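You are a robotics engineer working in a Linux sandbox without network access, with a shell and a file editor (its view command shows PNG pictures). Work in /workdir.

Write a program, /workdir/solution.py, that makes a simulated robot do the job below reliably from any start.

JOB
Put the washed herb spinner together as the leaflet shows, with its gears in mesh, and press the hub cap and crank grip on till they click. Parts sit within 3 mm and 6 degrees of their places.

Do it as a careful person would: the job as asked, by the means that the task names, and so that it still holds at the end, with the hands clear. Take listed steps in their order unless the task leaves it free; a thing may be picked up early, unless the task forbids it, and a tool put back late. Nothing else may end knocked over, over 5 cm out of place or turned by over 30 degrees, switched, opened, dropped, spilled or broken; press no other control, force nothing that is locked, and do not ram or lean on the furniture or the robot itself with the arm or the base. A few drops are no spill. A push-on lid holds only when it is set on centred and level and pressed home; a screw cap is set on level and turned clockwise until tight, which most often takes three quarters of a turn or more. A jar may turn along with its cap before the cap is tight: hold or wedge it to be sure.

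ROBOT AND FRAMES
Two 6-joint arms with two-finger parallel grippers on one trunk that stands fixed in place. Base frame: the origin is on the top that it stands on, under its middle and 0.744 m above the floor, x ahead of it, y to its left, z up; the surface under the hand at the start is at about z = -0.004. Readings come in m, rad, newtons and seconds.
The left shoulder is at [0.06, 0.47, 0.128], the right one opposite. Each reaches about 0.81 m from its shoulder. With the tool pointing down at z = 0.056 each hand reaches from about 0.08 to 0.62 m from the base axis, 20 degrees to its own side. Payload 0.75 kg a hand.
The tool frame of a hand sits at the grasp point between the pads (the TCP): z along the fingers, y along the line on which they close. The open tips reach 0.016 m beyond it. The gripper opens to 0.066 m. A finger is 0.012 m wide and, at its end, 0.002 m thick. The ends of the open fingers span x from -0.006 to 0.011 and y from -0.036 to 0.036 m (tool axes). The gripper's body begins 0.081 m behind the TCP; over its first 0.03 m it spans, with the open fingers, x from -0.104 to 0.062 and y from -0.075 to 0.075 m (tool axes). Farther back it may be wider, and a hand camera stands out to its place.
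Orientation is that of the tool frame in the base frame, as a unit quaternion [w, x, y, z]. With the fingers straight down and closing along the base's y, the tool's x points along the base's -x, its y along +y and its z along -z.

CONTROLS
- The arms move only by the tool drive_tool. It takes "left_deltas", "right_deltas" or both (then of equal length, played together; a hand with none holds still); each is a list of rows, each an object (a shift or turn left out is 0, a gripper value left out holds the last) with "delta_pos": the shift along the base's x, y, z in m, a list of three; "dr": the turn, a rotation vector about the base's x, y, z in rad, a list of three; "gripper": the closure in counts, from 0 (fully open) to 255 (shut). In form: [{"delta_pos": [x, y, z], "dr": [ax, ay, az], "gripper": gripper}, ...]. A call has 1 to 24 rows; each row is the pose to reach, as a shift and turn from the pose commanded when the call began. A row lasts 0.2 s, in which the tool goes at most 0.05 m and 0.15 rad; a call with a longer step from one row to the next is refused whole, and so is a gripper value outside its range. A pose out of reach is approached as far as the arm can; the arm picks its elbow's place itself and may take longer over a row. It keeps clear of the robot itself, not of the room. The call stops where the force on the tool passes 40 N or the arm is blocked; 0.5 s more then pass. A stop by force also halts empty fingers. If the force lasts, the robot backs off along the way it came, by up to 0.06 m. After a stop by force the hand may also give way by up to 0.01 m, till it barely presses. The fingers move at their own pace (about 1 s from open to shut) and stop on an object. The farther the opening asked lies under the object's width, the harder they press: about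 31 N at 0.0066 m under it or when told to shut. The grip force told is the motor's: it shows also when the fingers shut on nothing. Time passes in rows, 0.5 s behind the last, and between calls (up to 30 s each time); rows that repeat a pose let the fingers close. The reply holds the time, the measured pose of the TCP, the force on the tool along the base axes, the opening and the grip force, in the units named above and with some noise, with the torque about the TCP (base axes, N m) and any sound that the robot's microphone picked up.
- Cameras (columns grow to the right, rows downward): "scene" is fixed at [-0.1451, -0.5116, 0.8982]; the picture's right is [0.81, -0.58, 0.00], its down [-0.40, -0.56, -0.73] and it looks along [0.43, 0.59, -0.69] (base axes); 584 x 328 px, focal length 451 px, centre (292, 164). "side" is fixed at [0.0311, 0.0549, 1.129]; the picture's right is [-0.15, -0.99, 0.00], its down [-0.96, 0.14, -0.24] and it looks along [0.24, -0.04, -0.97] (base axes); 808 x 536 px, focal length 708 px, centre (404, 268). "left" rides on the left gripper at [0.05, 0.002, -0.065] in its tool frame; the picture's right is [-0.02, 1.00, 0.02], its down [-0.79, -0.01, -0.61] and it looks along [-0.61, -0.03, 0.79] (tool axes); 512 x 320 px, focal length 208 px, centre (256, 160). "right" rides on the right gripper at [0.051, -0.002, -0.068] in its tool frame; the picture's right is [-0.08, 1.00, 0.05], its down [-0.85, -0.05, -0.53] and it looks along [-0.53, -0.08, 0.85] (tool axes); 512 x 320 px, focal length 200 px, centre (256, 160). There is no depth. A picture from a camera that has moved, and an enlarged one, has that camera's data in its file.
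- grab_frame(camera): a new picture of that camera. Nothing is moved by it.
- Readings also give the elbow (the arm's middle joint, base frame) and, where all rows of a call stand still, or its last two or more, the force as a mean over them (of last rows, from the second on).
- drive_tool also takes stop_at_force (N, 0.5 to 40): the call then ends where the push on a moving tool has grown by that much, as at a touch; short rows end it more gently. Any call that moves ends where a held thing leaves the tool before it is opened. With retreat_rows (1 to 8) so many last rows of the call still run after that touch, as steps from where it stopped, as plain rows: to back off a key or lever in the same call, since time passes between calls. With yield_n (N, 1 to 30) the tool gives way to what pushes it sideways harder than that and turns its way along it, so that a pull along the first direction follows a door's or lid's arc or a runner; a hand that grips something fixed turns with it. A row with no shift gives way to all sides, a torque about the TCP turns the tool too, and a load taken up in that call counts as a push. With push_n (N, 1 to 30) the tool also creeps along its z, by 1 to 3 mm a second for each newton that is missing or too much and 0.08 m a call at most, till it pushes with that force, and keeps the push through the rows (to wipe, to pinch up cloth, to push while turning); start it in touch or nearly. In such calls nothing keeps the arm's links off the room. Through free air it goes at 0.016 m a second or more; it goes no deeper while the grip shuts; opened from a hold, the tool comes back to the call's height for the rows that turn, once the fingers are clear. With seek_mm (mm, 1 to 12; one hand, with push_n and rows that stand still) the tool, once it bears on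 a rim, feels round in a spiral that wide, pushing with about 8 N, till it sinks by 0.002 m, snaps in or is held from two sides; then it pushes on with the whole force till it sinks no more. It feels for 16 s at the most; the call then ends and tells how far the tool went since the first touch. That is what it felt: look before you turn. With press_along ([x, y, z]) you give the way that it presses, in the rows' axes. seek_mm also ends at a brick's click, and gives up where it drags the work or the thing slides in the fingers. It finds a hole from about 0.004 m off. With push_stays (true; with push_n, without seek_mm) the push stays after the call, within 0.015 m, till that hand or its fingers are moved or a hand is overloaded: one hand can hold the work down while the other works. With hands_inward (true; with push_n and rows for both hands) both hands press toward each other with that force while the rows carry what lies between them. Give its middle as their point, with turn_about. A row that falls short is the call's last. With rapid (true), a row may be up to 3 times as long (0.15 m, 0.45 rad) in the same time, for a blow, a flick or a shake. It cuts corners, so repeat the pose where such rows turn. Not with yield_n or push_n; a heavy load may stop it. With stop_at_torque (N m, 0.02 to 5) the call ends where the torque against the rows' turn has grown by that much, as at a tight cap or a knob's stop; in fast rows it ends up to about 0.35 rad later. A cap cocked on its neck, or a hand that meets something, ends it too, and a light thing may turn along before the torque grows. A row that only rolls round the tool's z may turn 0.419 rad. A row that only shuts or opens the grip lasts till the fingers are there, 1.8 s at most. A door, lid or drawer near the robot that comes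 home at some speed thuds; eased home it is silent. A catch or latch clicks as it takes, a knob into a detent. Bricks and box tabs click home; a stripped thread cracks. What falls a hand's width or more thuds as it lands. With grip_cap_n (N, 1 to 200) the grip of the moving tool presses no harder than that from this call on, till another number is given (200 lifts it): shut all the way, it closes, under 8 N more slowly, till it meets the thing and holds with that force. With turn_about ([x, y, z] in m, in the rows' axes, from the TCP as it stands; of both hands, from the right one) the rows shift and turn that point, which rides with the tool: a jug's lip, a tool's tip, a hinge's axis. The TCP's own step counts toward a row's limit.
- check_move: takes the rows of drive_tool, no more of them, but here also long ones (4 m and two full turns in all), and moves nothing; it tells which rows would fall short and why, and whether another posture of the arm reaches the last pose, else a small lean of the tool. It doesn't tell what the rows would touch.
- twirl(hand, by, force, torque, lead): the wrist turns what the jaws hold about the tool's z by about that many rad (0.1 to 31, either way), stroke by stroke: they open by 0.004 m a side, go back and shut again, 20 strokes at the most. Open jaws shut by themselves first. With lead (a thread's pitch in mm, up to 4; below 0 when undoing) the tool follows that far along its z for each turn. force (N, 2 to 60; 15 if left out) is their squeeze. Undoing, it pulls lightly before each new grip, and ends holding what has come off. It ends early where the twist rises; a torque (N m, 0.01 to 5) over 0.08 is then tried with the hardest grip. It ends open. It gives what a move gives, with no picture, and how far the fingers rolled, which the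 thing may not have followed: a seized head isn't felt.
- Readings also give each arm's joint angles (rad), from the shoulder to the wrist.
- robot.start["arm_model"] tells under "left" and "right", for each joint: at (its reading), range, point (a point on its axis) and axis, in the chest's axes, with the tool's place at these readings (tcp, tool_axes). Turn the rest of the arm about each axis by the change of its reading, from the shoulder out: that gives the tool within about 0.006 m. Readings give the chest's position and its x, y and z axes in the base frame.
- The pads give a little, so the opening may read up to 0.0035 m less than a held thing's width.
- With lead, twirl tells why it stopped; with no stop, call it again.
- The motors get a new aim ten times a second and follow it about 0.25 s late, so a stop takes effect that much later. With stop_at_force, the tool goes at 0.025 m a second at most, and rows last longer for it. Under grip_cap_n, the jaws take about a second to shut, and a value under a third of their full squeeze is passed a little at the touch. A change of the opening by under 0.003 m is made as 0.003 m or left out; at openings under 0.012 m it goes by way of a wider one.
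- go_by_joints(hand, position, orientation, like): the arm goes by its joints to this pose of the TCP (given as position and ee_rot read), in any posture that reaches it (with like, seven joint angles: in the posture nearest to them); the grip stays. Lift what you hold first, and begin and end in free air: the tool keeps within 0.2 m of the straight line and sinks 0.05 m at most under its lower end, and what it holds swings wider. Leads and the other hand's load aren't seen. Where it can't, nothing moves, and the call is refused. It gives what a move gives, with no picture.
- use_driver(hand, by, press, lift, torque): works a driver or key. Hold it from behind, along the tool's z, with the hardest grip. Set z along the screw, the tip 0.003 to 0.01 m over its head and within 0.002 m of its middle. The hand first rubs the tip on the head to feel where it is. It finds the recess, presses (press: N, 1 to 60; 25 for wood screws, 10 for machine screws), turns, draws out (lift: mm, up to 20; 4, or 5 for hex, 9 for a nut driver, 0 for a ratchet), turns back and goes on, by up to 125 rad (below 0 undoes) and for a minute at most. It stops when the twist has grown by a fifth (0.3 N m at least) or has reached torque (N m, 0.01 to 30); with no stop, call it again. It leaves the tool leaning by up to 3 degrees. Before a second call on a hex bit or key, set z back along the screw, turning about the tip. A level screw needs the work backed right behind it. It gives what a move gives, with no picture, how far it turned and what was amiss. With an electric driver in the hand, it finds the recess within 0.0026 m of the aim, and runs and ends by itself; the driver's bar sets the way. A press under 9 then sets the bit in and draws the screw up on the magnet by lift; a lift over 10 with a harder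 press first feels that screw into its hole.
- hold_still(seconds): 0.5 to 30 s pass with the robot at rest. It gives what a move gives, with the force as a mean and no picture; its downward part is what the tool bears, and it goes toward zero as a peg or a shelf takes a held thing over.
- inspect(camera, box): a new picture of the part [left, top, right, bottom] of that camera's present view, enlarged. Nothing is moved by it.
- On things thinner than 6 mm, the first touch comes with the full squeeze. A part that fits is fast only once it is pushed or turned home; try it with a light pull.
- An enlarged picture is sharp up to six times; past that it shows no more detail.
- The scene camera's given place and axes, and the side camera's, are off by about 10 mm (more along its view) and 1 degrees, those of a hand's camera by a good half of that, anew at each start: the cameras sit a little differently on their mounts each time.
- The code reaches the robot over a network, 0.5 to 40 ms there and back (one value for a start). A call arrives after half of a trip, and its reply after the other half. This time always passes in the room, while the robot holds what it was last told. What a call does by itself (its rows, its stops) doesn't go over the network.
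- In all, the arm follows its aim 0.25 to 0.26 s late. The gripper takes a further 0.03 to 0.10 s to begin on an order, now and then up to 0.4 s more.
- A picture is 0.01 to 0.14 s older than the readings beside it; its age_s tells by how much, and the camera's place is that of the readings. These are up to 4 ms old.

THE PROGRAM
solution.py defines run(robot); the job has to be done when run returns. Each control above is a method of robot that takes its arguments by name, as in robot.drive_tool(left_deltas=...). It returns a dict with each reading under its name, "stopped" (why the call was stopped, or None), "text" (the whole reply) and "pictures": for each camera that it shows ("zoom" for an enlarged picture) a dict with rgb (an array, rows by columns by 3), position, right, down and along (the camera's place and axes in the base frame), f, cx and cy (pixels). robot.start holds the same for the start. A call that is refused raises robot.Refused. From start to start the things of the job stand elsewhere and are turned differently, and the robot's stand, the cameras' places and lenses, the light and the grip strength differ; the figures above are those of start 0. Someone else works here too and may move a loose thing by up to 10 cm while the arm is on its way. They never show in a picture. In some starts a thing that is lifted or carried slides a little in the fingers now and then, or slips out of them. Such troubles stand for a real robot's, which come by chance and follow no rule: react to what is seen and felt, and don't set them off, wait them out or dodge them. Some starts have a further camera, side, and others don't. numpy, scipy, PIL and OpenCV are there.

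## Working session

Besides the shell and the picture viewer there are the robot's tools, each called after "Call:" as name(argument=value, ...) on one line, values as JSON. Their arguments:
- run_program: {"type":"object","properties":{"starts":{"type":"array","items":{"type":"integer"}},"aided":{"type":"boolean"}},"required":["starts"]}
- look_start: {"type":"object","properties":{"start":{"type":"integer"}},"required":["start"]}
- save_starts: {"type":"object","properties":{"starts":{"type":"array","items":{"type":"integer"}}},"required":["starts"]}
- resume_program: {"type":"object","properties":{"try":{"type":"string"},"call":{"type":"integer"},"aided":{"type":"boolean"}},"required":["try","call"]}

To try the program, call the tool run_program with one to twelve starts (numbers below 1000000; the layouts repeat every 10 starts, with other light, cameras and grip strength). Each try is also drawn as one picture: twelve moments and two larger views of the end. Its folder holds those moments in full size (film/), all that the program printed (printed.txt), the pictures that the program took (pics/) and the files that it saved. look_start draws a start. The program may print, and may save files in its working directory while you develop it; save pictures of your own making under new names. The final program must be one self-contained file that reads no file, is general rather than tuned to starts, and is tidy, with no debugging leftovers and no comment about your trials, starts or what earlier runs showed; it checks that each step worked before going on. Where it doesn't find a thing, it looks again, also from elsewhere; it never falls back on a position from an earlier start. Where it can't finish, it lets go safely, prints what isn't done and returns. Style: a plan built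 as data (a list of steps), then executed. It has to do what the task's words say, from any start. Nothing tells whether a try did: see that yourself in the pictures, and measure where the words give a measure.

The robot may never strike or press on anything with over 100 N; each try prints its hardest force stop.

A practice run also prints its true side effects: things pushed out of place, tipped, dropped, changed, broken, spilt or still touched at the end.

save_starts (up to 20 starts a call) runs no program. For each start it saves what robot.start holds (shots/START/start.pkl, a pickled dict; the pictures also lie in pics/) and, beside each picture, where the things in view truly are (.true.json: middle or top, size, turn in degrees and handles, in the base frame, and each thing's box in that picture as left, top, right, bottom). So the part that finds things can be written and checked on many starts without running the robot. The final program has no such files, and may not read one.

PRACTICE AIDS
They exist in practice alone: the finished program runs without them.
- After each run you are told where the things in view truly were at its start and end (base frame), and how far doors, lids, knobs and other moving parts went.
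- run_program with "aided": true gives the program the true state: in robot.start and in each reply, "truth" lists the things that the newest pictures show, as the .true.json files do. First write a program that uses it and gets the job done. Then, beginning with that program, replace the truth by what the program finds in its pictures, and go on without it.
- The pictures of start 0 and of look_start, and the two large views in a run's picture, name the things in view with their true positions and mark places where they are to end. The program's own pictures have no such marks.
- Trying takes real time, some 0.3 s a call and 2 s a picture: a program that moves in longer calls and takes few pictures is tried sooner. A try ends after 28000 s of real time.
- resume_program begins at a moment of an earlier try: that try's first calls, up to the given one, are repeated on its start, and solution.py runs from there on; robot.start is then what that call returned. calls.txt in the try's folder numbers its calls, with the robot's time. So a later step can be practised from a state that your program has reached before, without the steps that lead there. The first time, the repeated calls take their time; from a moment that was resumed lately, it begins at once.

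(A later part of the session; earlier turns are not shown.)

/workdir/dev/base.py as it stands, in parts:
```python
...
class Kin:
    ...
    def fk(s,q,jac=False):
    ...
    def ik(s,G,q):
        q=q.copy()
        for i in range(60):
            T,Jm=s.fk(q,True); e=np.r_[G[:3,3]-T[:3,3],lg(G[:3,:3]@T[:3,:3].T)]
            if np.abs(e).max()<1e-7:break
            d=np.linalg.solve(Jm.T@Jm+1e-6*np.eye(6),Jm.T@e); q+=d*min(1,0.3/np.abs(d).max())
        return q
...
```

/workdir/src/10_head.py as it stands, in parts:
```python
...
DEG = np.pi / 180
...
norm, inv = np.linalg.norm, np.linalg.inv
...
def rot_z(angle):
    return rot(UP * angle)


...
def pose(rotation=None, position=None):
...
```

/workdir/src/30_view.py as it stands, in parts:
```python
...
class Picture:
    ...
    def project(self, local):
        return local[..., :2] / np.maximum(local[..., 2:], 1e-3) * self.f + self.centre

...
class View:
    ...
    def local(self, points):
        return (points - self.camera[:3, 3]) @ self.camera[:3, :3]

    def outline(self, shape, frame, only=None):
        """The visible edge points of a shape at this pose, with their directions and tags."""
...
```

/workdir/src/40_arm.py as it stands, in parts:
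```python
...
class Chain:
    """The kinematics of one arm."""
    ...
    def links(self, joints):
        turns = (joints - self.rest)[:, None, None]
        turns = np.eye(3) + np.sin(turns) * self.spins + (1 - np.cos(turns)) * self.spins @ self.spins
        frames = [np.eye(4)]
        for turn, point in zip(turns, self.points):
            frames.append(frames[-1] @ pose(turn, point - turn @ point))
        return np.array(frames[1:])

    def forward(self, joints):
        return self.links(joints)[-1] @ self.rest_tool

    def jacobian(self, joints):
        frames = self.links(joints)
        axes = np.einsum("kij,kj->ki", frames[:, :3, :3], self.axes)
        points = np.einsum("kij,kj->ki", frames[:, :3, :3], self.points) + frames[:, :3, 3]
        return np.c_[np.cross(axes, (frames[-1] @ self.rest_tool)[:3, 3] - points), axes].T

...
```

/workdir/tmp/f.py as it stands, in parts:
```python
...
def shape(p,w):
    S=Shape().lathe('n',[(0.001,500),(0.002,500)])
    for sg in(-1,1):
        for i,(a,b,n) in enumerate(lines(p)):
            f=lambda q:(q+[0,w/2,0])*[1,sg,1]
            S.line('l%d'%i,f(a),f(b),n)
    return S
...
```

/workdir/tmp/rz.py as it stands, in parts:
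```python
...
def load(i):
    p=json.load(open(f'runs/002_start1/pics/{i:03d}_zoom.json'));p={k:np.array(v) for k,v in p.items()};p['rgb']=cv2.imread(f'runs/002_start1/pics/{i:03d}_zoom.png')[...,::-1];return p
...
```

Call:
run_program(starts=[20,21,22,23,24,25,26,27,28,29], aided=true)

```text
start 20: the program ran to its end; ended at 35 s after 32 calls; force stops 0; side effects: none; picture: runs/009_start20/film.png
truly, at the start (base frame, m): spinner bowl middle [0.38, 0.183, 0.036], turned -63.0 degrees; spinner basket middle [0.268, 0.36, 0.026], turned -121.0 degrees; drive plate middle [0.453, 0.37, 0.023], turned -97.0 degrees; spinner lid middle [0.459, -0.045, 0.009], turned -102.0 degrees; pinion gear middle [0.518, 0.448, 0.005], turned -72.0 degrees; idler gear middle [0.269, -0.138, 0.005], turned -94.0 degrees; idler gear middle [0.26, 0.169, 0.005], turned -111.0 degrees; idler gear middle [0.256, 0.121, 0.005], turned -63.0 degrees; crank wheel middle [0.322, -0.016, 0.017], turned -99.0 degrees; hub cap middle [0.225, 0.013, 0.003], turned 87.0 degrees; crank grip middle [0.173, 0.218, 0.009], turned 78.0 degrees; sediment cartridge middle [0.452, -0.395, 0.042], turned -106.0 degrees; resin cartridge middle [0.34, -0.371, 0.042], turned -116.0 degrees; filter base middle [0.369, -0.571, 0.019], turned -107.0 degrees; filter housing middle [0.486, -0.293, 0.056], turned 103.0 degrees; seal ring middle [0.226, -0.458, 0.012], turned -92.0 degrees
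truly, at the end (base frame, m): spinner bowl middle [0.38, 0.183, 0.036], turned -63.0 degrees; spinner basket middle [0.268, 0.36, 0.026], turned -121.0 degrees; drive plate middle [0.453, 0.37, 0.023], turned -97.0 degrees; spinner lid middle [0.459, -0.045, 0.009], turned -102.0 degrees; pinion gear middle [0.518, 0.448, 0.005], turned -72.0 degrees; idler gear middle [0.269, -0.138, 0.005], turned -94.0 degrees; idler gear middle [0.26, 0.169, 0.005], turned -111.0 degrees; idler gear middle [0.256, 0.121, 0.005], turned -63.0 degrees; crank wheel middle [0.322, -0.016, 0.017], turned -99.0 degrees; hub cap middle [0.225, 0.013, 0.003], turned 87.0 degrees; crank grip middle [0.173, 0.218, 0.009], turned 78.0 degrees; purple lolly stick middle [0.29, 0.614, 0.044], turned -92.0 degrees; carbon cartridge middle [0.209, -0.366, 0.042], turned -140.0 degrees; resin cartridge middle [0.34, -0.371, 0.042], turned -116.0 degrees; orange lolly stick middle [0.365, 0.612, 0.044], turned -92.0 degrees; seal ring middle [0.226, -0.458, 0.012], turned -92.0 degrees
[-1.4   0.12  1.09 -0.23  0.07  0.04]
True [-6.5   2.33  8.73 -0.51  0.14  0.66]
[ 2.    0.42 -9.74  0.11  1.06 -0.17]
True [ 0.04  0.05  0.05 -0.02 -0.03  0.06]
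[-0.53  0.13  0.97 -0.13 -0.08  0.13]
[-1.67  0.16  5.23 -0.57 -0.36  0.1 ]
[-1.33 -0.52 -6.27  0.56  0.09 -0.27]
[ 0.25 -0.43 -3.31  0.05  0.45  0.01]
[ 2.11  2.15  4.    0.16 -0.61 -0.03]
[-1.3  -1.55  2.65 -0.31 -0.41 -0.24]
[ 1.76 -1.23 -0.62 -0.2   0.05  0.37]
True [3.34 5.77 4.12 0.39 0.49 0.08]
[-0.09  0.41 -4.15 -0.08  0.21 -0.41]
True [-0.09  0.22  0.1   0.14  0.01  0.06]
[-3.11  0.16  1.02  0.04 -0.11  0.2 ]

start 21: the program ran to its end; ended at 36 s after 32 calls; force stops 0; side effects: none; picture: runs/009_start21/film.png
truly, at the start (base frame, m): spinner bowl middle [0.424, 0.183, 0.036], turned -88.0 degrees; spinner basket middle [0.486, 0.329, 0.026], turned -93.0 degrees; drive plate middle [0.259, 0.361, 0.023], turned -89.0 degrees; spinner lid middle [0.442, -0.026, 0.009], turned -67.0 degrees; pinion gear middle [0.239, 0.217, 0.005], turned -39.0 degrees; idler gear middle [0.301, 0.171, 0.005], turned -76.0 degrees; idler gear middle [0.378, -0.137, 0.005], turned -70.0 degrees; idler gear middle [0.328, -0.107, 0.005], turned -89.0 degrees; crank wheel middle [0.292, 0.002, 0.017], turned -125.0 degrees; hub cap middle [0.2, 0.08, 0.003], turned 124.0 degrees; crank grip middle [0.421, 0.446, 0.009], turned 71.0 degrees; filter base middle [0.387, -0.556, 0.02], turned -89.0 degrees; resin cartridge middle [0.375, -0.335, 0.042], turned -136.0 degrees; sediment cartridge middle [0.494, -0.339, 0.042], turned -140.0 degrees; carbon cartridge middle [0.286, -0.332, 0.042], turned -43.0 degrees; seal ring middle [0.234, -0.462, 0.011], turned -109.0 degrees
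truly, at the end (base frame, m): spinner bowl middle [0.424, 0.183, 0.036], turned -88.0 degrees; spinner basket middle [0.486, 0.329, 0.026], turned -93.0 degrees; drive plate middle [0.259, 0.361, 0.023], turned -89.0 degrees; spinner lid middle [0.442, -0.026, 0.009], turned -67.0 degrees; pinion gear middle [0.239, 0.217, 0.005], turned -39.0 degrees; idler gear middle [0.301, 0.171, 0.005], turned -76.0 degrees; idler gear middle [0.378, -0.137, 0.005], turned -70.0 degrees; idler gear middle [0.328, -0.107, 0.005], turned -89.0 degrees; crank wheel middle [0.292, 0.002, 0.017], turned -125.0 degrees; hub cap middle [0.2, 0.08, 0.003], turned 124.0 degrees; crank grip middle [0.421, 0.446, 0.009], turned 71.0 degrees; purple lolly stick middle [0.233, 0.628, 0.044], turned -87.0 degrees; orange lolly stick middle [0.308, 0.632, 0.044], turned -87.0 degrees; carbon cartridge middle [0.286, -0.332, 0.042], turned -43.0 degrees; seal ring middle [0.234, -0.462, 0.011], turned -109.0 degrees; green lolly stick middle [0.382, 0.636, 0.044], turned -87.0 degrees
[-1.69 -0.39 -0.01 -0.25  0.09 -0.02]
True [ 2.27 -5.58 -7.08 -0.2   0.67 -0.16]
[ 3.    1.84 -6.    0.48  0.72 -0.03]
True [-0.21 -0.18  0.   -0.15  0.15 -0.01]
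[-1.54 -3.2  -1.55 -0.38  0.1  -0.13]
[-1.09  1.81  3.78 -0.34 -0.48  0.34]
[-0.31  0.98 -5.89  0.76  0.37 -0.16]
[ 3.51 -0.08  0.4   0.04 -0.36  0.04]
[ 0.64  1.58 -0.    0.15  0.   -0.09]
[-1.14 -3.04  5.7  -0.29 -0.34  0.05]
[ 0.48 -1.31 -1.43  0.1  -0.11 -0.24]
True [-0.39  2.43  3.72  0.11  0.4   0.34]
[ 0.91  0.36 -2.09  0.08  0.13  0.32]
True [-0.22  0.29 -0.1   0.12  0.16  0.13]
[-1.96 -0.33 -0.45 -0.13 -0.05 -0.07]

start 22: the program ran to its end; ended at 34 s after 32 calls; force stops 0; side effects: none; picture: runs/009_start22/film.png
truly, at the start (base frame, m): spinner bowl middle [0.449, 0.158, 0.039], turned -63.0 degrees; spinner basket middle [0.477, 0.378, 0.029], turned -102.0 degrees; drive plate middle [0.315, 0.378, 0.026], turned -80.0 degrees; spinner lid middle [0.483, -0.02, 0.012], turned -83.0 degrees; pinion gear middle [0.245, 0.233, 0.008], turned -87.0 degrees; idler gear middle [0.308, 0.491, 0.008], turned -116.0 degrees; idler gear middle [0.318, 0.15, 0.008], turned -108.0 degrees; idler gear middle [0.304, 0.071, 0.008], turned -82.0 degrees; crank wheel middle [0.289, -0.04, 0.02], turned -61.0 degrees; hub cap middle [0.424, -0.161, 0.006], turned 73.0 degrees; crank grip middle [0.294, -0.113, 0.013], turned 60.0 degrees; filter housing middle [0.366, -0.208, 0.06], turned 66.0 degrees; filter housing middle [0.293, -0.251, 0.06], turned 112.0 degrees; filter housing middle [0.515, -0.241, 0.06], turned 31.0 degrees; purple lolly stick middle [0.254, 0.627, 0.047], turned -82.0 degrees; orange lolly stick middle [0.328, 0.637, 0.047], turned -82.0 degrees
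truly, at the end (base frame, m): spinner bowl middle [0.449, 0.158, 0.039], turned -63.0 degrees; spinner basket middle [0.477, 0.378, 0.029], turned -102.0 degrees; drive plate middle [0.315, 0.378, 0.026], turned -80.0 degrees; spinner lid middle [0.483, -0.02, 0.012], turned -83.0 degrees; pinion gear middle [0.245, 0.233, 0.008], turned -87.0 degrees; idler gear middle [0.308, 0.491, 0.008], turned -116.0 degrees; idler gear middle [0.318, 0.15, 0.008], turned -108.0 degrees; idler gear middle [0.304, 0.071, 0.008], turned -82.0 degrees; crank wheel middle [0.289, -0.04, 0.02], turned -61.0 degrees; hub cap middle [0.424, -0.161, 0.006], turned 73.0 degrees; crank grip middle [0.294, -0.113, 0.013], turned 60.0 degrees; carbon cartridge middle [0.294, -0.372, 0.045], turned -99.0 degrees; purple lolly stick middle [0.254, 0.627, 0.047], turned -82.0 degrees; seal ring middle [0.196, -0.455, 0.015], turned -71.0 degrees; orange lolly stick middle [0.328, 0.637, 0.047], turned -82.0 degrees; seal ring middle [0.227, -0.542, 0.015], turned -71.0 degrees
[-1.47 -0.05  0.37 -0.51  0.13 -0.14]
True [ 1.87 -3.86 -3.19  0.13  0.45 -0.77]
[ 1.2  -1.01 -6.01  0.26  0.58 -0.12]
True [-0.14  0.06 -0.08  0.07  0.12 -0.  ]
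[-0.29 -1.25 -0.97  0.05 -0.2  -0.15]
[-0.25  1.36  4.06 -0.15 -0.44  0.32]
[-0.44 -1.26 -5.94  0.41  0.57 -0.09]
[-93.47  14.32   7.98   6.89   4.    -8.67]
[ -7.43  23.88 -12.72  -3.23   1.73   1.3 ]
[ 3.17 23.19 14.58 -0.69 -0.02 -0.25]
[-1.31 -2.78  5.56  0.37  1.19  0.42]
True [-9.3  -2.98  6.53  0.25  0.12 -0.07]
[-0.56 -0.09 -5.24 -0.22  0.41  0.05]
True [-0.21 -0.12 -0.21 -0.05  0.21 -0.03]
[-2.06 -0.57  0.09 -0.15 -0.08  0.08]

start 23: the program ran to its end; ended at 36 s after 32 calls; force stops 0; side effects: none; picture: runs/009_start23/film.png
truly, at the start (base frame, m): spinner bowl middle [0.367, 0.237, 0.038], turned -86.0 degrees; spinner basket middle [0.438, 0.434, 0.029], turned -74.0 degrees; drive plate middle [0.286, 0.413, 0.026], turned -70.0 degrees; spinner lid middle [0.455, 0.041, 0.012], turned -91.0 degrees; pinion gear middle [0.365, -0.064, 0.008], turned -120.0 degrees; idler gear middle [0.206, 0.243, 0.008], turned -44.0 degrees; idler gear middle [0.261, 0.194, 0.008], turned -91.0 degrees; idler gear middle [0.348, 0.533, 0.008], turned -116.0 degrees; crank wheel middle [0.318, 0.027, 0.02], turned -77.0 degrees; hub cap middle [0.218, -0.023, 0.006], turned 99.0 degrees; crank grip middle [0.214, 0.147, 0.013], turned 138.0 degrees; seal ring middle [0.301, -0.459, 0.015], turned -90.0 degrees; carbon cartridge middle [0.345, -0.331, 0.045], turned -83.0 degrees; filter base middle [0.483, -0.537, 0.022], turned -107.0 degrees; seal ring middle [0.3, -0.558, 0.015], turned -90.0 degrees; seal rest middle [0.3, -0.558, 0.006], turned -90.0 degrees
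truly, at the end (base frame, m): spinner bowl middle [0.367, 0.237, 0.038], turned -86.0 degrees; spinner basket middle [0.438, 0.434, 0.029], turned -74.0 degrees; drive plate middle [0.286, 0.413, 0.026], turned -70.0 degrees; spinner lid middle [0.455, 0.041, 0.012], turned -91.0 degrees; pinion gear middle [0.365, -0.064, 0.008], turned -120.0 degrees; idler gear middle [0.206, 0.243, 0.008], turned -44.0 degrees; idler gear middle [0.261, 0.194, 0.008], turned -91.0 degrees; idler gear middle [0.348, 0.533, 0.008], turned -116.0 degrees; crank wheel middle [0.318, 0.027, 0.02], turned -77.0 degrees; hub cap middle [0.218, -0.023, 0.006], turned 99.0 degrees; crank grip middle [0.214, 0.147, 0.013], turned 138.0 degrees; purple lolly stick middle [0.27, 0.632, 0.047], turned -70.0 degrees; seal ring middle [0.301, -0.459, 0.015], turned -90.0 degrees; carbon cartridge middle [0.345, -0.331, 0.045], turned -83.0 degrees; orange lolly stick middle [0.34, 0.657, 0.047], turned -70.0 degrees; seal ring middle [0.3, -0.558, 0.015], turned -90.0 degrees
[-0.85 -1.12  2.15 -0.45 -0.17  0.03]
True [ 6.94  0.69 -5.26 -0.03  0.39 -0.31]
[ 0.09  0.22 -8.37  0.51  0.71 -0.08]
True [-0.22 -0.05 -0.02 -0.02  0.15  0.  ]
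[-1.08 -1.05 -0.14 -0.23  0.41 -0.02]
[ 0.63  1.32  6.48 -0.54 -1.08  0.24]
[ 1.91 -0.88 -6.95  0.91  0.58 -0.06]
[-1.27  1.18 -3.45  0.36 -0.13 -0.17]
[ 3.55 -1.85  0.72 -0.51 -0.42 -0.28]
[ 0.34 -1.54  5.18  0.03 -0.4  -0.16]
[ 2.47 -1.24 -3.82 -0.67  0.41 -0.14]
True [ 0.58 -1.17 -2.71  0.24 -0.17  0.56]
[-1.88 -0.97 -3.1  -0.1   0.04 -0.03]
True [ 0.19  0.28  0.07  0.14 -0.17  0.09]
[-1.42 -0.33  0.28  0.24  0.05 -0.14]

start 24: the program ran to its end; ended at 35 s after 32 calls; force stops 0; side effects: none; picture: runs/009_start24/film.png
truly, at the start (base frame, m): spinner bowl middle [0.408, 0.157, 0.033], turned -84.0 degrees; spinner basket middle [0.246, 0.369, 0.023], turned -121.0 degrees; drive plate middle [0.455, 0.406, 0.02], turned -80.0 degrees; spinner lid middle [0.468, -0.068, 0.007], turned -103.0 degrees; pinion gear middle [0.237, 0.5, 0.003], turned -98.0 degrees; idler gear middle [0.262, 0.233, 0.003], turned -93.0 degrees; idler gear middle [0.225, 0.157, 0.003], turned -84.0 degrees; idler gear middle [0.327, -0.175, 0.003], turned -127.0 degrees; crank wheel middle [0.282, -0.045, 0.015], turned -83.0 degrees; hub cap middle [0.256, 0.041, 0.001], turned 112.0 degrees; crank grip middle [0.358, -0.103, 0.007], turned 102.0 degrees; sediment cartridge middle [0.485, -0.409, 0.04], turned -105.0 degrees; filter housing middle [0.343, -0.33, 0.051], turned 102.0 degrees; filter base middle [0.405, -0.563, 0.016], turned -113.0 degrees; resin cartridge middle [0.284, -0.381, 0.04], turned -107.0 degrees; seal ring middle [0.237, -0.504, 0.009], turned -108.0 degrees
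truly, at the end (base frame, m): spinner bowl middle [0.408, 0.157, 0.033], turned -84.0 degrees; spinner basket middle [0.246, 0.369, 0.023], turned -121.0 degrees; drive plate middle [0.455, 0.406, 0.02], turned -80.0 degrees; spinner lid middle [0.468, -0.068, 0.007], turned -103.0 degrees; pinion gear middle [0.237, 0.5, 0.003], turned -98.0 degrees; idler gear middle [0.262, 0.233, 0.003], turned -93.0 degrees; idler gear middle [0.225, 0.157, 0.003], turned -84.0 degrees; idler gear middle [0.327, -0.175, 0.003], turned -127.0 degrees; crank wheel middle [0.282, -0.045, 0.015], turned -83.0 degrees; hub cap middle [0.256, 0.041, 0.001], turned 112.0 degrees; crank grip middle [0.358, -0.103, 0.007], turned 102.0 degrees; purple lolly stick middle [0.278, 0.612, 0.042], turned -91.0 degrees; resin cartridge middle [0.284, -0.381, 0.04], turned -107.0 degrees; carbon cartridge middle [0.217, -0.375, 0.04], turned -78.0 degrees; filter housing middle [0.343, -0.33, 0.051], turned 102.0 degrees; orange lolly stick middle [0.353, 0.611, 0.042], turned -91.0 degrees
[-3.07  0.03  1.16 -0.34  0.55 -0.21]
True [-2.58  0.36 -3.66  0.06  0.21 -0.03]
[-0.51  0.17 -8.86  0.16  0.35  0.  ]
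True [-0.19  0.14 -0.19  0.03  0.15  0.07]
[ 1.88 -1.45 -2.47  0.18  0.19 -0.14]
[-0.45  1.93  7.67 -0.27 -0.26  0.56]
[-2.1  -1.42 -5.46  0.16  0.54 -0.36]
[ 0.95  0.36 -2.8   0.5  -0.32  0.08]
[ 1.76 -2.53  3.17 -0.28 -0.33 -0.24]
[-1.08 -0.49  2.22 -0.26 -0.24  0.05]
[ 2.68 -2.31  0.06 -0.22 -0.09 -0.06]
True [-1.88  1.29  5.16  0.51  0.46  0.45]
[-1.31  2.92 -4.23  0.07  0.04  0.19]
True [-0.02 -0.14 -0.06 -0.05  0.03 -0.05]
[-1.9   0.24 -2.71 -0.07 -0.06  0.09]

start 25: the program ran to its end; ended at 36 s after 32 calls; force stops 0; side effects: none; picture: runs/009_start25/film.png
truly, at the start (base frame, m): spinner bowl middle [0.388, 0.118, 0.032], turned -100.0 degrees; spinner basket middle [0.529, 0.311, 0.022], turned -99.0 degrees; drive plate middle [0.358, 0.325, 0.019], turned -75.0 degrees; spinner lid middle [0.477, -0.038, 0.005], turned -74.0 degrees; pinion gear middle [0.49, 0.4, 0.001], turned -95.0 degrees; idler gear middle [0.322, -0.096, 0.001], turned -98.0 degrees; idler gear middle [0.24, 0.145, 0.001], turned -96.0 degrees; idler gear middle [0.226, 0.078, 0.001], turned -133.0 degrees; crank wheel middle [0.25, -0.042, 0.013], turned -92.0 degrees; hub cap middle [0.234, 0.248, -0.002], turned 80.0 degrees; crank grip middle [0.158, -0.138, 0.005], turned 112.0 degrees; sediment cartridge middle [0.421, -0.381, 0.038], turned -59.0 degrees; resin cartridge middle [0.352, -0.379, 0.038], turned -83.0 degrees; carbon cartridge middle [0.272, -0.392, 0.038], turned -42.0 degrees; filter base middle [0.4, -0.58, 0.016], turned -119.0 degrees; filter housing middle [0.485, -0.303, 0.053], turned 122.0 degrees
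truly, at the end (base frame, m): spinner bowl middle [0.388, 0.118, 0.032], turned -100.0 degrees; spinner basket middle [0.529, 0.311, 0.022], turned -99.0 degrees; drive plate middle [0.358, 0.325, 0.019], turned -75.0 degrees; spinner lid middle [0.477, -0.038, 0.005], turned -74.0 degrees; pinion gear middle [0.49, 0.4, 0.001], turned -95.0 degrees; idler gear middle [0.322, -0.096, 0.001], turned -98.0 degrees; idler gear middle [0.24, 0.145, 0.001], turned -96.0 degrees; idler gear middle [0.226, 0.078, 0.001], turned -133.0 degrees; crank wheel middle [0.25, -0.042, 0.013], turned -92.0 degrees; hub cap middle [0.234, 0.248, -0.002], turned 80.0 degrees; crank grip middle [0.158, -0.138, 0.005], turned 112.0 degrees; carbon cartridge middle [0.272, -0.392, 0.038], turned -42.0 degrees; filter housing middle [0.189, -0.309, 0.053], turned 40.0 degrees; purple lolly stick middle [0.368, 0.594, 0.04], turned -97.0 degrees; resin cartridge middle [0.352, -0.379, 0.038], turned -83.0 degrees; seal ring middle [0.213, -0.482, 0.007], turned -107.0 degrees
[-3.43 -0.35  1.42 -0.64  0.09 -0.21]
True [-6.6  -3.8   9.5  -0.71 -0.1   0.22]
[ 1.16 -0.12 -9.67  0.36  0.91 -0.18]
True [ 0.06 -0.16  0.08 -0.12 -0.08 -0.04]
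[ 1.06 -0.63  0.69  0.01 -0.03  0.18]
[-0.26  1.02  6.21 -0.74 -0.36  0.3 ]
[-1.25 -1.71 -8.9   0.53  0.46 -0.35]
[-2.29  1.5  -3.7   0.32 -0.16 -0.23]
[ 2.72 -2.23  4.39 -0.07 -0.34 -0.16]
[-0.03  0.37  4.23 -0.26 -0.24  0.25]
[-0.24 -0.8  -1.74 -0.02 -0.09 -0.14]
True [  4.96  -2.38 -10.1    0.48   0.15  -0.14]
[ 1.03 -0.82 -3.19 -0.15  0.22  0.03]
True [-0.11  0.13 -0.03  0.02  0.06  0.07]
[-2.81 -1.2   0.08  0.09  0.24  0.23]

start 26: the program ran to its end; ended at 36 s after 32 calls; force stops 0; side effects: none; picture: runs/009_start26/film.png
truly, at the start (base frame, m): spinner bowl middle [0.395, 0.217, 0.033], turned -121.0 degrees; spinner basket middle [0.486, 0.408, 0.024], turned -106.0 degrees; drive plate middle [0.283, 0.409, 0.02], turned -60.0 degrees; spinner lid middle [0.467, -0.039, 0.007], turned -98.0 degrees; pinion gear middle [0.32, -0.101, 0.003], turned -63.0 degrees; idler gear middle [0.384, -0.114, 0.003], turned -85.0 degrees; idler gear middle [0.269, 0.179, 0.003], turned -81.0 degrees; idler gear middle [0.206, 0.142, 0.003], turned -75.0 degrees; crank wheel middle [0.282, 0.014, 0.015], turned -74.0 degrees; hub cap middle [0.272, 0.27, 0.001], turned 118.0 degrees; crank grip middle [0.385, 0.543, 0.007], turned 80.0 degrees; filter base middle [0.403, -0.508, 0.018], turned -73.0 degrees; resin cartridge middle [0.343, -0.325, 0.04], turned -124.0 degrees; sediment cartridge middle [0.504, -0.342, 0.04], turned -136.0 degrees; filter housing middle [0.474, -0.271, 0.057], turned 91.0 degrees; carbon cartridge middle [0.245, -0.316, 0.04], turned -88.0 degrees
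truly, at the end (base frame, m): spinner bowl middle [0.395, 0.217, 0.033], turned -121.0 degrees; spinner basket middle [0.486, 0.408, 0.024], turned -106.0 degrees; drive plate middle [0.283, 0.409, 0.02], turned -60.0 degrees; spinner lid middle [0.467, -0.039, 0.007], turned -98.0 degrees; pinion gear middle [0.32, -0.101, 0.003], turned -63.0 degrees; idler gear middle [0.384, -0.114, 0.003], turned -85.0 degrees; idler gear middle [0.269, 0.179, 0.003], turned -81.0 degrees; idler gear middle [0.206, 0.142, 0.003], turned -75.0 degrees; crank wheel middle [0.282, 0.014, 0.015], turned -74.0 degrees; hub cap middle [0.272, 0.27, 0.001], turned 118.0 degrees; crank grip middle [0.385, 0.543, 0.007], turned 80.0 degrees; purple lolly stick middle [0.28, 0.632, 0.042], turned -71.0 degrees; seal ring middle [0.233, -0.424, 0.01], turned -90.0 degrees; carbon cartridge middle [0.245, -0.316, 0.04], turned -88.0 degrees; seal ring middle [0.233, -0.521, 0.01], turned -90.0 degrees; resin cartridge middle [0.343, -0.325, 0.04], turned -124.0 degrees
[-1.1   1.28 -0.25 -0.    0.03 -0.04]
True [  4.85  -1.47 -17.06   0.24   0.47  -0.27]
[-0.3  -0.27 -8.46  0.07  0.72  0.11]
True [-0.25 -0.17 -0.29 -0.04  0.18 -0.09]
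[ 1.16 -2.08 -0.05  0.27 -0.08 -0.4 ]
[ 0.28  0.65  5.65 -0.8  -0.39  0.42]
[-1.72  1.24 -7.52  0.88  0.49 -0.29]
[ 0.19 -1.7  -1.85  0.08 -0.15  0.01]
[ 2.1  -0.17  4.12 -0.24 -0.28  0.04]
[-1.2  -0.62  3.78 -0.3  -0.53 -0.02]
[-0.37 -0.57 -1.94 -0.09 -0.21  0.2 ]
True [-10.37  -2.25   0.46  -0.52   0.19   0.26]
[ 0.43 -1.05 -4.37 -0.28  0.42 -0.05]
True [ 0.02 -0.43 -0.2  -0.18  0.01 -0.13]
[-1.7   0.31  1.74  0.19  0.2   0.13]

start 27: the program ran to its end; ended at 36 s after 32 calls; force stops 0; side effects: none; picture: runs/009_start27/film.png
truly, at the start (base frame, m): spinner bowl middle [0.382, 0.192, 0.036], turned -80.0 degrees; spinner basket middle [0.239, 0.383, 0.026], turned -87.0 degrees; drive plate middle [0.495, 0.407, 0.022], turned -88.0 degrees; spinner lid middle [0.472, 0.044, 0.008], turned -88.0 degrees; pinion gear middle [0.248, 0.141, 0.003], turned -71.0 degrees; idler gear middle [0.294, 0.513, 0.003], turned -101.0 degrees; idler gear middle [0.342, -0.112, 0.003], turned -91.0 degrees; idler gear middle [0.184, 0.207, 0.003], turned -105.0 degrees; crank wheel middle [0.312, 0.018, 0.016], turned -105.0 degrees; hub cap middle [0.182, -0.022, 0.001], turned 118.0 degrees; crank grip middle [0.204, 0.277, 0.008], turned 57.0 degrees; resin cartridge middle [0.335, -0.353, 0.04], turned -115.0 degrees; filter base middle [0.443, -0.534, 0.017], turned -115.0 degrees; sediment cartridge middle [0.448, -0.334, 0.04], turned -108.0 degrees; filter housing middle [0.416, -0.257, 0.055], turned 113.0 degrees; seal ring middle [0.231, -0.489, 0.009], turned -83.0 degrees
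truly, at the end (base frame, m): spinner bowl middle [0.382, 0.192, 0.036], turned -80.0 degrees; spinner basket middle [0.239, 0.383, 0.026], turned -87.0 degrees; drive plate middle [0.495, 0.407, 0.022], turned -88.0 degrees; spinner lid middle [0.472, 0.044, 0.008], turned -88.0 degrees; pinion gear middle [0.248, 0.141, 0.003], turned -71.0 degrees; idler gear middle [0.294, 0.513, 0.003], turned -101.0 degrees; idler gear middle [0.342, -0.112, 0.003], turned -91.0 degrees; idler gear middle [0.184, 0.207, 0.003], turned -105.0 degrees; crank wheel middle [0.312, 0.018, 0.016], turned -105.0 degrees; hub cap middle [0.182, -0.022, 0.001], turned 118.0 degrees; crank grip middle [0.204, 0.277, 0.008], turned 57.0 degrees; resin cartridge middle [0.335, -0.353, 0.04], turned -115.0 degrees; carbon cartridge middle [0.265, -0.314, 0.04], turned -87.0 degrees; purple lolly stick middle [0.278, 0.669, 0.042], turned -88.0 degrees; seal ring middle [0.231, -0.489, 0.009], turned -83.0 degrees; seal ring middle [0.22, -0.398, 0.009], turned -83.0 degrees
[-2.48  0.01  0.   -0.54  0.31 -0.32]
True [-1.6   2.6   3.26 -0.53 -0.27 -0.61]
[ 1.47  0.35 -6.08  0.1   0.72  0.12]
True [ 0.05 -0.63 -0.01 -0.29 -0.04 -0.23]
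[-0.63 -2.21 -0.54  0.08 -0.42 -0.19]
[ 0.01  2.28  4.57 -0.46 -0.22  0.43]
[-1.4  -1.57 -6.58  0.43  0.41 -0.36]
[-1.36 -0.69 -3.31  0.27  0.47  0.01]
[ 1.44 -0.04  1.46 -0.03 -0.82 -0.16]
[ 0.76  0.23  5.5  -0.54 -0.38 -0.22]
[ 1.92 -1.27 -1.83 -0.2   0.07  0.09]
True [ 2.62 -4.01 -4.25  0.04  0.18  0.19]
[-1.76  1.4  -2.78 -0.27  0.27 -0.21]
False [0. 0. 0. 0. 0. 0.]
[-1.49  0.12  0.43  0.14  0.1   0.15]

start 28: the program ran to its end; ended at 33 s after 32 calls; force stops 0; side effects: none; picture: runs/009_start28/film.png
truly, at the start (base frame, m): spinner bowl middle [0.396, 0.136, 0.038], turned -78.0 degrees; spinner basket middle [0.299, 0.34, 0.028], turned -100.0 degrees; drive plate middle [0.486, 0.364, 0.024], turned -76.0 degrees; spinner lid middle [0.449, -0.062, 0.01], turned -78.0 degrees; pinion gear middle [0.254, 0.116, 0.005], turned -113.0 degrees; idler gear middle [0.196, 0.15, 0.005], turned -93.0 degrees; idler gear middle [0.266, 0.163, 0.005], turned -96.0 degrees; idler gear middle [0.373, 0.448, 0.005], turned -74.0 degrees; crank wheel middle [0.266, -0.055, 0.018], turned -93.0 degrees; hub cap middle [0.282, -0.143, 0.003], turned 83.0 degrees; crank grip middle [0.309, -0.205, 0.01], turned 56.0 degrees; filter housing middle [0.356, -0.247, 0.058], turned 40.0 degrees; filter housing middle [0.26, -0.287, 0.058], turned 116.0 degrees; herb spinner leaflet middle [0.688, 0.123, 0.14], turned -94.0 degrees; filter housing middle [0.451, -0.306, 0.058], turned 102.0 degrees; orange lolly stick middle [0.35, 0.604, 0.044], turned -89.0 degrees
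truly, at the end (base frame, m): spinner bowl middle [0.396, 0.136, 0.038], turned -78.0 degrees; spinner basket middle [0.299, 0.34, 0.028], turned -100.0 degrees; drive plate middle [0.486, 0.364, 0.024], turned -76.0 degrees; spinner lid middle [0.449, -0.062, 0.01], turned -78.0 degrees; pinion gear middle [0.254, 0.116, 0.005], turned -113.0 degrees; idler gear middle [0.196, 0.15, 0.005], turned -93.0 degrees; idler gear middle [0.266, 0.163, 0.005], turned -96.0 degrees; idler gear middle [0.373, 0.448, 0.005], turned -74.0 degrees; crank wheel middle [0.266, -0.055, 0.018], turned -93.0 degrees; hub cap middle [0.282, -0.143, 0.003], turned 83.0 degrees; crank grip middle [0.309, -0.205, 0.01], turned 56.0 degrees; carbon cartridge middle [0.265, -0.386, 0.042], turned -111.0 degrees; filter housing middle [0.26, -0.287, 0.058], turned 116.0 degrees; resin cartridge middle [0.359, -0.371, 0.042], turned -108.0 degrees; seal ring middle [0.201, -0.5, 0.013], turned -104.0 degrees; purple lolly stick middle [0.275, 0.602, 0.044], turned -89.0 degrees
[ 0.09  0.6   3.22 -0.91  0.24 -0.44]
True [-0.86 -0.73  0.07  0.21  0.09 -0.06]
[-0.15 -3.57 -7.64  0.08  0.49  0.03]
True [ 0.07  0.14  0.26  0.11 -0.1   0.03]
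[ 0.24  1.95  1.69  0.1  -0.02 -0.02]
[ 1.64 -0.02  3.75 -0.27 -0.4   0.27]
[ 9.55 46.15 -4.94  1.35  1.11  5.09]
[-139.83   64.98   15.85   10.57    7.48   -8.27]
[ 21.    55.26 -40.75  -1.56   0.58  -0.3 ]
[34.04 30.15 25.03 -1.96  0.83 -0.45]
[11.36 24.2  19.6  -0.76  1.98  0.62]
True [-3.16 -1.59 -8.84 -0.01 -0.11  0.4 ]
[-0.98 -3.27 -2.33 -0.3  -0.02  0.24]
True [ 0.02  0.21  0.12  0.09 -0.05  0.1 ]
[-3.84  2.16 -1.14  0.23  0.01 -0.06]

start 29: the program ran to its end; ended at 33 s after 32 calls; force stops 0; side effects: none; picture: runs/009_start29/film.png
truly, at the start (base frame, m): spinner bowl middle [0.38, 0.207, 0.034], turned -101.0 degrees; spinner basket middle [0.279, 0.39, 0.025], turned -108.0 degrees; drive plate middle [0.471, 0.399, 0.021], turned -90.0 degrees; spinner lid middle [0.458, 0.006, 0.008], turned -87.0 degrees; pinion gear middle [0.253, 0.084, 0.004], turned -62.0 degrees; idler gear middle [0.409, -0.142, 0.004], turned -124.0 degrees; idler gear middle [0.226, 0.155, 0.004], turned -93.0 degrees; idler gear middle [0.306, 0.505, 0.004], turned -68.0 degrees; crank wheel middle [0.305, -0.021, 0.016], turned -60.0 degrees; hub cap middle [0.162, 0.23, 0.002], turned 72.0 degrees; crank grip middle [0.332, -0.162, 0.009], turned 95.0 degrees; filter housing middle [0.249, -0.27, 0.061], turned 99.0 degrees; filter housing middle [0.397, -0.255, 0.061], turned 96.0 degrees; filter housing middle [0.501, -0.243, 0.061], turned 52.0 degrees; resin cartridge middle [0.321, -0.318, 0.041], turned -72.0 degrees; herb spinner leaflet middle [0.679, 0.214, 0.132], turned -91.0 degrees
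truly, at the end (base frame, m): spinner bowl middle [0.38, 0.207, 0.034], turned -101.0 degrees; spinner basket middle [0.279, 0.39, 0.025], turned -108.0 degrees; drive plate middle [0.471, 0.399, 0.021], turned -90.0 degrees; spinner lid middle [0.458, 0.006, 0.008], turned -87.0 degrees; pinion gear middle [0.253, 0.084, 0.004], turned -62.0 degrees; idler gear middle [0.409, -0.142, 0.004], turned -124.0 degrees; idler gear middle [0.226, 0.155, 0.004], turned -93.0 degrees; idler gear middle [0.306, 0.505, 0.004], turned -68.0 degrees; crank wheel middle [0.305, -0.021, 0.016], turned -60.0 degrees; hub cap middle [0.162, 0.23, 0.002], turned 72.0 degrees; crank grip middle [0.332, -0.162, 0.009], turned 95.0 degrees; carbon cartridge middle [0.296, -0.388, 0.041], turned -45.0 degrees; filter housing middle [0.249, -0.27, 0.061], turned 99.0 degrees; seal ring middle [0.199, -0.464, 0.01], turned -84.0 degrees; resin cartridge middle [0.321, -0.318, 0.041], turned -72.0 degrees; purple lolly stick middle [0.3, 0.651, 0.043], turned -104.0 degrees
[-1.91 -1.07  4.21 -0.82  0.3  -0.04]
True [-6.32 -5.07  5.43 -0.33  0.01 -0.03]
[ 1.12  1.9  -9.16  0.1   0.72 -0.16]
True [ 0.02 -0.02 -0.02 -0.02 -0.02  0.01]
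[-3.05 -2.32  0.31  0.18 -0.29 -0.37]
[ 1.39  2.08  6.44 -0.65 -0.52  0.54]
[10.72 49.97 -4.51  1.71  1.39  5.71]
[-127.73   64.49   13.12   10.25    7.64   -7.35]
[ 27.58  50.8  -38.51  -0.85  -0.1    0.47]
[40.1  26.84 26.75 -1.6   0.6  -0.37]
[ 43.15  81.83 106.67   1.17   0.64   0.63]
True [-7.19 -3.06  9.84 -0.22 -0.14  0.46]
[-5.25 -8.16 -2.99 -0.15 -0.2   0.49]
True [-0.02 -0.1  -0.11  0.01  0.02 -0.07]
[-2.93 -0.27 -0.54 -0.22 -0.12 -0.06]
```

```bash
cd /workdir && sed -n 12,17p runs/009_start28/calls.txt | cut -c1-420; python - <<'EOF'
import pickle,numpy as np
for k in range(20,30):
    s=pickle.load(open(f'runs/009_start{k}/log.pkl','rb'))[0]
    print(k,{c:np.round(s['pictures'][c]['position'],2).tolist() for c in s['pictures'] if c in('scene','side')},np.round(s['arm_model']['left']['point'][1],3))
EOF
```

```text
12 12.2 s drive_tool
13 12.2 s grab_frame
14 13.0 s drive_tool
15 13.0 s grab_frame
16 15.3 s drive_tool
17 15.3 s grab_frame
20 {'scene': [-0.04, -0.59, 0.89], 'side': [-0.02, -0.03, 1.11]} [0.06 0.47 0.  ]
21 {'scene': [-0.16, -0.55, 0.82], 'side': [-0.2, -0.09, 1.38]} [0.06 0.47 0.  ]
22 {'scene': [0.26, 0.91, 0.59], 'side': [0.03, 0.12, 0.98]} [0.06 0.47 0.  ]
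23 {'scene': [0.01, -0.69, 0.77], 'side': [0.06, 0.04, 1.14]} [0.06 0.47 0.  ]
24 {'scene': [-0.39, -0.55, 1.16], 'side': [0.01, 0.02, 1.11]} [0.06 0.47 0.  ]
25 {'scene': [-0.28, -0.57, 0.68], 'side': [0.1, -0.03, 1.1]} [0.06 0.47 0.  ]
26 {'scene': [-0.09, -0.43, 0.95], 'side': [0.42, -0.1, 1.15]} [0.06 0.47 0.  ]
27 {'scene': [-0.01, -0.42, 0.97], 'side': [-0.1, 0.35, 1.39]} [0.06 0.47 0.  ]
28 {'scene': [0.59, -0.43, 0.76], 'side': [0.06, 0.28, 0.99]} [0.06 0.47 0.  ]
29 {'scene': [0.58, -0.39, 0.74], 'side': [0.03, 0.29, 0.99]} [0.06 0.47 0.  ]
```

View /workdir/runs/009_start28/film.png

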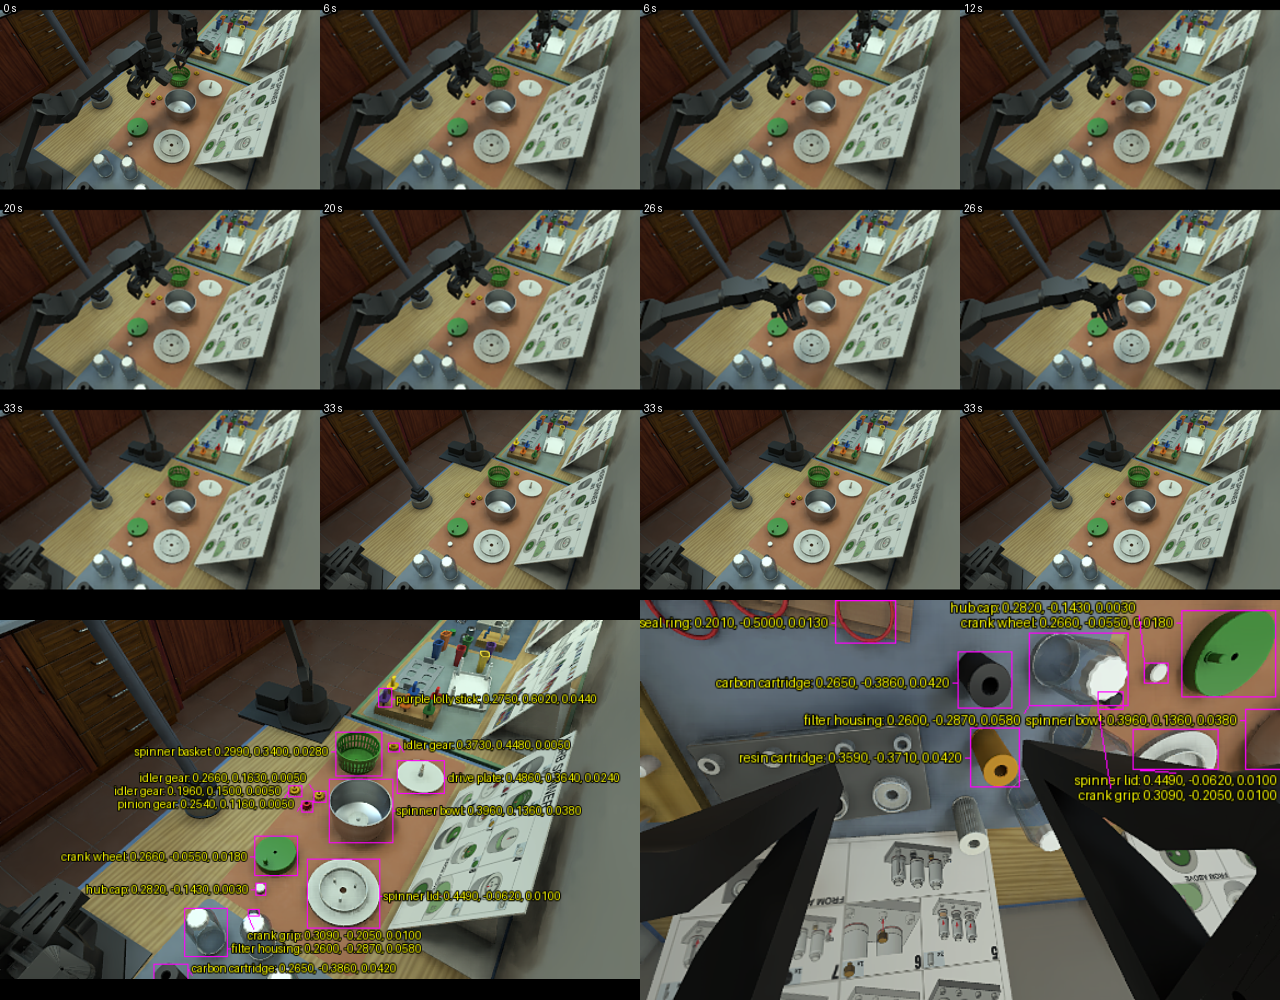

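```bash
cd /workdir
cat > tmp/g.py <<'EOF'
exec(open('dev/base.py').read());np.set_printoptions(precision=2,suppress=True,linewidth=200)
d,log=pickle.load(open('runs/008_start0/log.pkl','rb'));k=Kin.__new__(Kin);k.__dict__=d
E=[];Tq=[]
for l in log:
    qc=k.ik(l['G'],l['q']);_,Jm=k.fk(l['q'],True);E.append((qc-l['q'])*1e3);Tq.append(Jm.T@np.r_[l['F'],l['M']])
E=np.array(E);Tq=np.array(Tq)
for j in range(6):
    c=np.polyfit(Tq[:,j],E[:,j],1);print(j,c,np.std(E[:,j]),np.std(E[:,j]-np.polyval(c,Tq[:,j])),Tq[:,j].min(),Tq[:,j].max())
for i in list(range(0,len(log),6)):print(log[i]['m'],E[i],Tq[i])
EOF
python tmp/g.py
```

```text
0 [-6.49  0.94] 3.1724983949212944 2.832471990291151 -0.5498124882319655 0.7321938439580129
1 [-2.07  2.4 ] 3.8413462559742095 3.6079123709449807 -1.3054940143649045 1.1423228235249816
2 [ -4.08 -16.7 ] 6.243632925465366 3.7953725269061467 -2.07571442829192 2.322551662674814
3 [-1.13 -6.29] 0.9623605201016519 0.9527109199338124 -0.24949481790965577 0.41826200978364436
4 [0.98 6.82] 2.660722012395884 2.5929792806087 -1.33207240855421 1.3730041036682943
5 [-50.85   3.73] 3.1963703367548635 1.511632750428196 -0.12069163724318388 0.129945502168792
a [  0.8   -0.24 -17.4   -7.1    6.95   2.1 ] [-0.08  0.06 -0.06  0.08  0.    0.03]
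a [  0.8    4.64 -22.4   -7.1    9.07   2.1 ] [-0.    0.68  2.18  0.04  1.18  0.03]
a [  0.8    6.27 -21.74  -7.1    5.79   2.1 ] [-0.08  0.61  2.32  0.03  1.36  0.02]
a [  0.8    1.38 -14.73  -7.1    3.66   2.1 ] [ 0.05 -0.02  0.01  0.09  0.09  0.01]
a [ 0.8  -3.49 -7.75 -7.1   5.55  2.1 ] [-0.02 -0.49 -1.73  0.05 -0.9   0.05]
a [  0.8   -8.36 -10.8   -7.1    6.48   2.1 ] [ 0.05 -0.25 -2.08  0.13 -1.33  0.06]
b [  0.8    4.76 -10.4   -7.1    4.95   2.1 ] [ 0.32 -0.7  -1.09  0.25 -0.38  0.08]
c [ 0.8   4.76 -8.4  -7.1   2.95  2.1 ] [-0.24 -0.7  -1.21 -0.03 -0.44  0.04]
d [ 0.8   6.27 -9.71 -7.1   3.76  2.1 ] [ 0.17 -1.02 -1.02  0.17 -0.18  0.02]
d [  0.8    9.02 -10.96  -7.1    4.25   2.1 ] [ 0.39 -0.86 -0.74  0.24 -0.03  0.05]
e [  1.6    0.76 -22.4   -5.1    7.95   2.91] [-0.01  0.48 -0.13  0.11 -0.26  0.04]
e [ -5.56   0.81 -22.47  -5.1    7.97  -2.26] [0.34 0.65 0.83 0.3  0.3  0.11]
e [ -4.95   0.84 -22.51  -5.11  11.99  -2.64] [-0.3  -0.18 -0.93 -0.07 -0.47  0.06]
e [  2.22   0.77 -22.41  -5.1   11.96   4.52] [ 0.12  0.18 -0.13  0.11 -0.25 -0.03]
e [  6.38   0.77 -22.41  -5.09   9.96   7.68] [-0.01  0.22  0.23 -0.03  0.06 -0.12]
e [  8.54   0.84 -22.51  -5.09   9.99   9.84] [-0.53  1.    1.49 -0.2   0.52 -0.07]
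```

```bash
cd /workdir && cat > dev/load.py <<'EOF'
import glob,pickle,sys,time
for _f in sorted(glob.glob('/workdir/src/*.py')): exec(compile(open(_f).read(),_f,'exec'))
np.set_printoptions(precision=2,suppress=True,linewidth=200)
U=np.r_[[1e3]*3,[57.3]*3]
TN={'spinner bowl':'bowl','spinner basket':'basket','drive plate':'drive plate','spinner lid':'lid','pinion gear':'pinion','idler gear':'idler','crank wheel':'crank wheel','hub cap':'hub cap','crank grip':'crank grip'}
def tpose(t): return pose(rot_z(t['yaw']*DEG),[*t['centre'][:2],t['foot_top_z'][0]])
def gam(I,g=0.65): return (255*(np.clip(I,0,255)/255.)**g).astype(np.uint8)
def mont(ims,cols,out='/workdir/tmp/a.png',k=1):
    h=max(i.shape[0] for i in ims);w=max(i.shape[1] for i in ims)
    M=np.zeros((h*-(-len(ims)//cols),w*cols,3),np.uint8)
    for j,i in enumerate(ims): M[j//cols*h:j//cols*h+i.shape[0],j%cols*w:j%cols*w+i.shape[1]]=i
    if k!=1:M=cv2.resize(M,None,fx=k,fy=k,interpolation=cv2.INTER_AREA)
    cv2.imwrite(out,M[...,::-1])
def over(v,items,i=-1):
    P=v.pictures[i];I=np.ascontiguousarray(gam(P.rgb))
    for S,T in items:
        for u,w in P.project(v.local(v.outline(S,T)[0])): 
            if abs(u)<3000 and abs(w)<3000: cv2.circle(I,(int(round(u)),int(round(w))),1,(255,0,255),-1)
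    return I
EOF
cat > tmp/g.py <<'EOF'
exec(open('dev/load.py').read())
A=[];B=[];G=[];first=[]
def lev(c,q):
    F=c.links(q);ax=np.einsum("kij,kj->ki",F[:,:3,:3],c.axes);p=np.einsum("kij,kj->ki",F[:,:3,:3],c.points)+F[:,:3,3];t=c.forward(q)[:3,3]
    L=lambda j,a,b:np.cross(ax[j],a-b)[2]
    M=np.zeros((6,6));M[1,:3]=L(1,p[2],p[1]),L(1,p[4],p[2]),L(1,t,p[4]);M[2,3:5]=L(2,p[4],p[2]),L(2,t,p[4]);M[4,5]=L(4,t,p[4]);return M
for k in range(20,30):
    st,log,_=pickle.load(open(f'runs/009_start{k}/log.pkl','rb'))
    for side in('left','right'):
        c=Chain(st,side);L=[l for l in log if l['side']==side]
        if k in(22,28,29):L=L[:4] if side=='left' else []
        if not L:continue
        q0=np.array(st[side+'_joint angles'])[Chain.JOINTS];a=[];b=[];n=[]
        for l in L:
            q=l['q'];X=np.eye(6);X[3:,3:]=c.forward(q)[:3,:3]@c.forward(q0)[:3,:3].T;N=inv(c.jacobian(q))@X@c.jacobian(q0)
            a.append(np.c_[lev(c,q)-N@lev(c,q0),np.diag(np.sign(l['strain']))]);b.append((l['aimq']-q)*1e3);n.append(-N)
        a,b,n=np.vstack(a),np.concatenate(b),np.vstack(n);Q=np.linalg.solve(n.T@n+np.eye(6)*0.05,n.T);P=np.eye(len(b))-n@Q;A.append(P@a);B.append(P@b);G.append((k,side,Q,a,b,lev(c,q0)))
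x=np.linalg.lstsq(np.vstack(A),np.concatenate(B),rcond=None)[0];print(x,(np.concatenate(B)-np.vstack(A)@x).reshape(-1,6).std(0))
for (k,side,Q,a,b,l0),aa,bb in zip(G,A,B):
    if side=='left':print(k,'strain0',Q@(b-a@x),'sag0',l0@x[:6],'W',np.linalg.lstsq(aa[:,6:],bb-aa[:,:6]@x[:6],rcond=None)[0])
EOF
python tmp/g.py
```

```text
[ 30.56  59.12 -59.92  30.78  46.68  31.     4.6    7.12   8.81   1.84   2.32   5.17] [2.52 3.2  4.6  2.33 3.61 3.3 ]
20 strain0 [ 2.63  6.73 -5.94 -2.23  2.73  3.11] sag0 [  0.   -16.49  -8.86   0.     0.13   0.  ] W [5.14 5.93 6.69 3.24 1.1  5.68]
21 strain0 [ 0.57  9.36 -4.95  0.14  3.12  1.92] sag0 [  0.   -17.44  -9.02   0.     0.11   0.  ] W [2.72 6.09 5.99 1.62 2.81 5.46]
22 strain0 [ 1.41  5.24 -2.71 -0.61  1.76 -0.23] sag0 [  0.   -17.29  -8.97   0.     0.12   0.  ] W [2.63 7.11 5.81 0.56 1.48 4.6 ]
23 strain0 [ 3.3   5.39  0.94 -2.23  0.63  1.68] sag0 [  0.   -18.48  -9.01   0.     0.13   0.  ] W [4.41 7.84 8.86 0.41 3.31 3.53]
24 strain0 [ 6.48 10.01 -9.62 -3.46  5.2   4.03] sag0 [  0.   -15.79  -8.45   0.     0.11   0.  ] W [ 5.98  9.53 13.71 -0.16  1.89  4.26]
25 strain0 [ 4.11  7.67 -7.16 -4.54  1.23  1.58] sag0 [  0.   -17.93  -8.46   0.     0.12   0.  ] W [ 6.67  7.02 10.05  1.52  1.2   5.16]
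26 strain0 [ 2.59  6.46 -3.35 -1.18  0.37  0.43] sag0 [  0.   -15.99  -8.93   0.     0.12   0.  ] W [ 4.33  7.48 10.76  1.72  2.4   4.29]
27 strain0 [ 2.17  8.45 -4.97 -3.    0.49  1.64] sag0 [  0.   -17.84  -8.52   0.     0.13   0.  ] W [5.11 6.39 5.33 1.73 2.03 4.31]
28 strain0 [-1.25  3.76 -1.03 -1.92 -2.18 -2.42] sag0 [  0.   -20.49  -9.04   0.     0.13   0.  ] W [ 4.99 10.12 11.23  2.94  4.53  3.32]
29 strain0 [ 2.46  2.95 -1.14 -3.68  0.12  3.15] sag0 [  0.   -19.09  -9.02   0.     0.13   0.  ] W [ 4.43  6.96 10.01  4.04  3.86  8.69]
```

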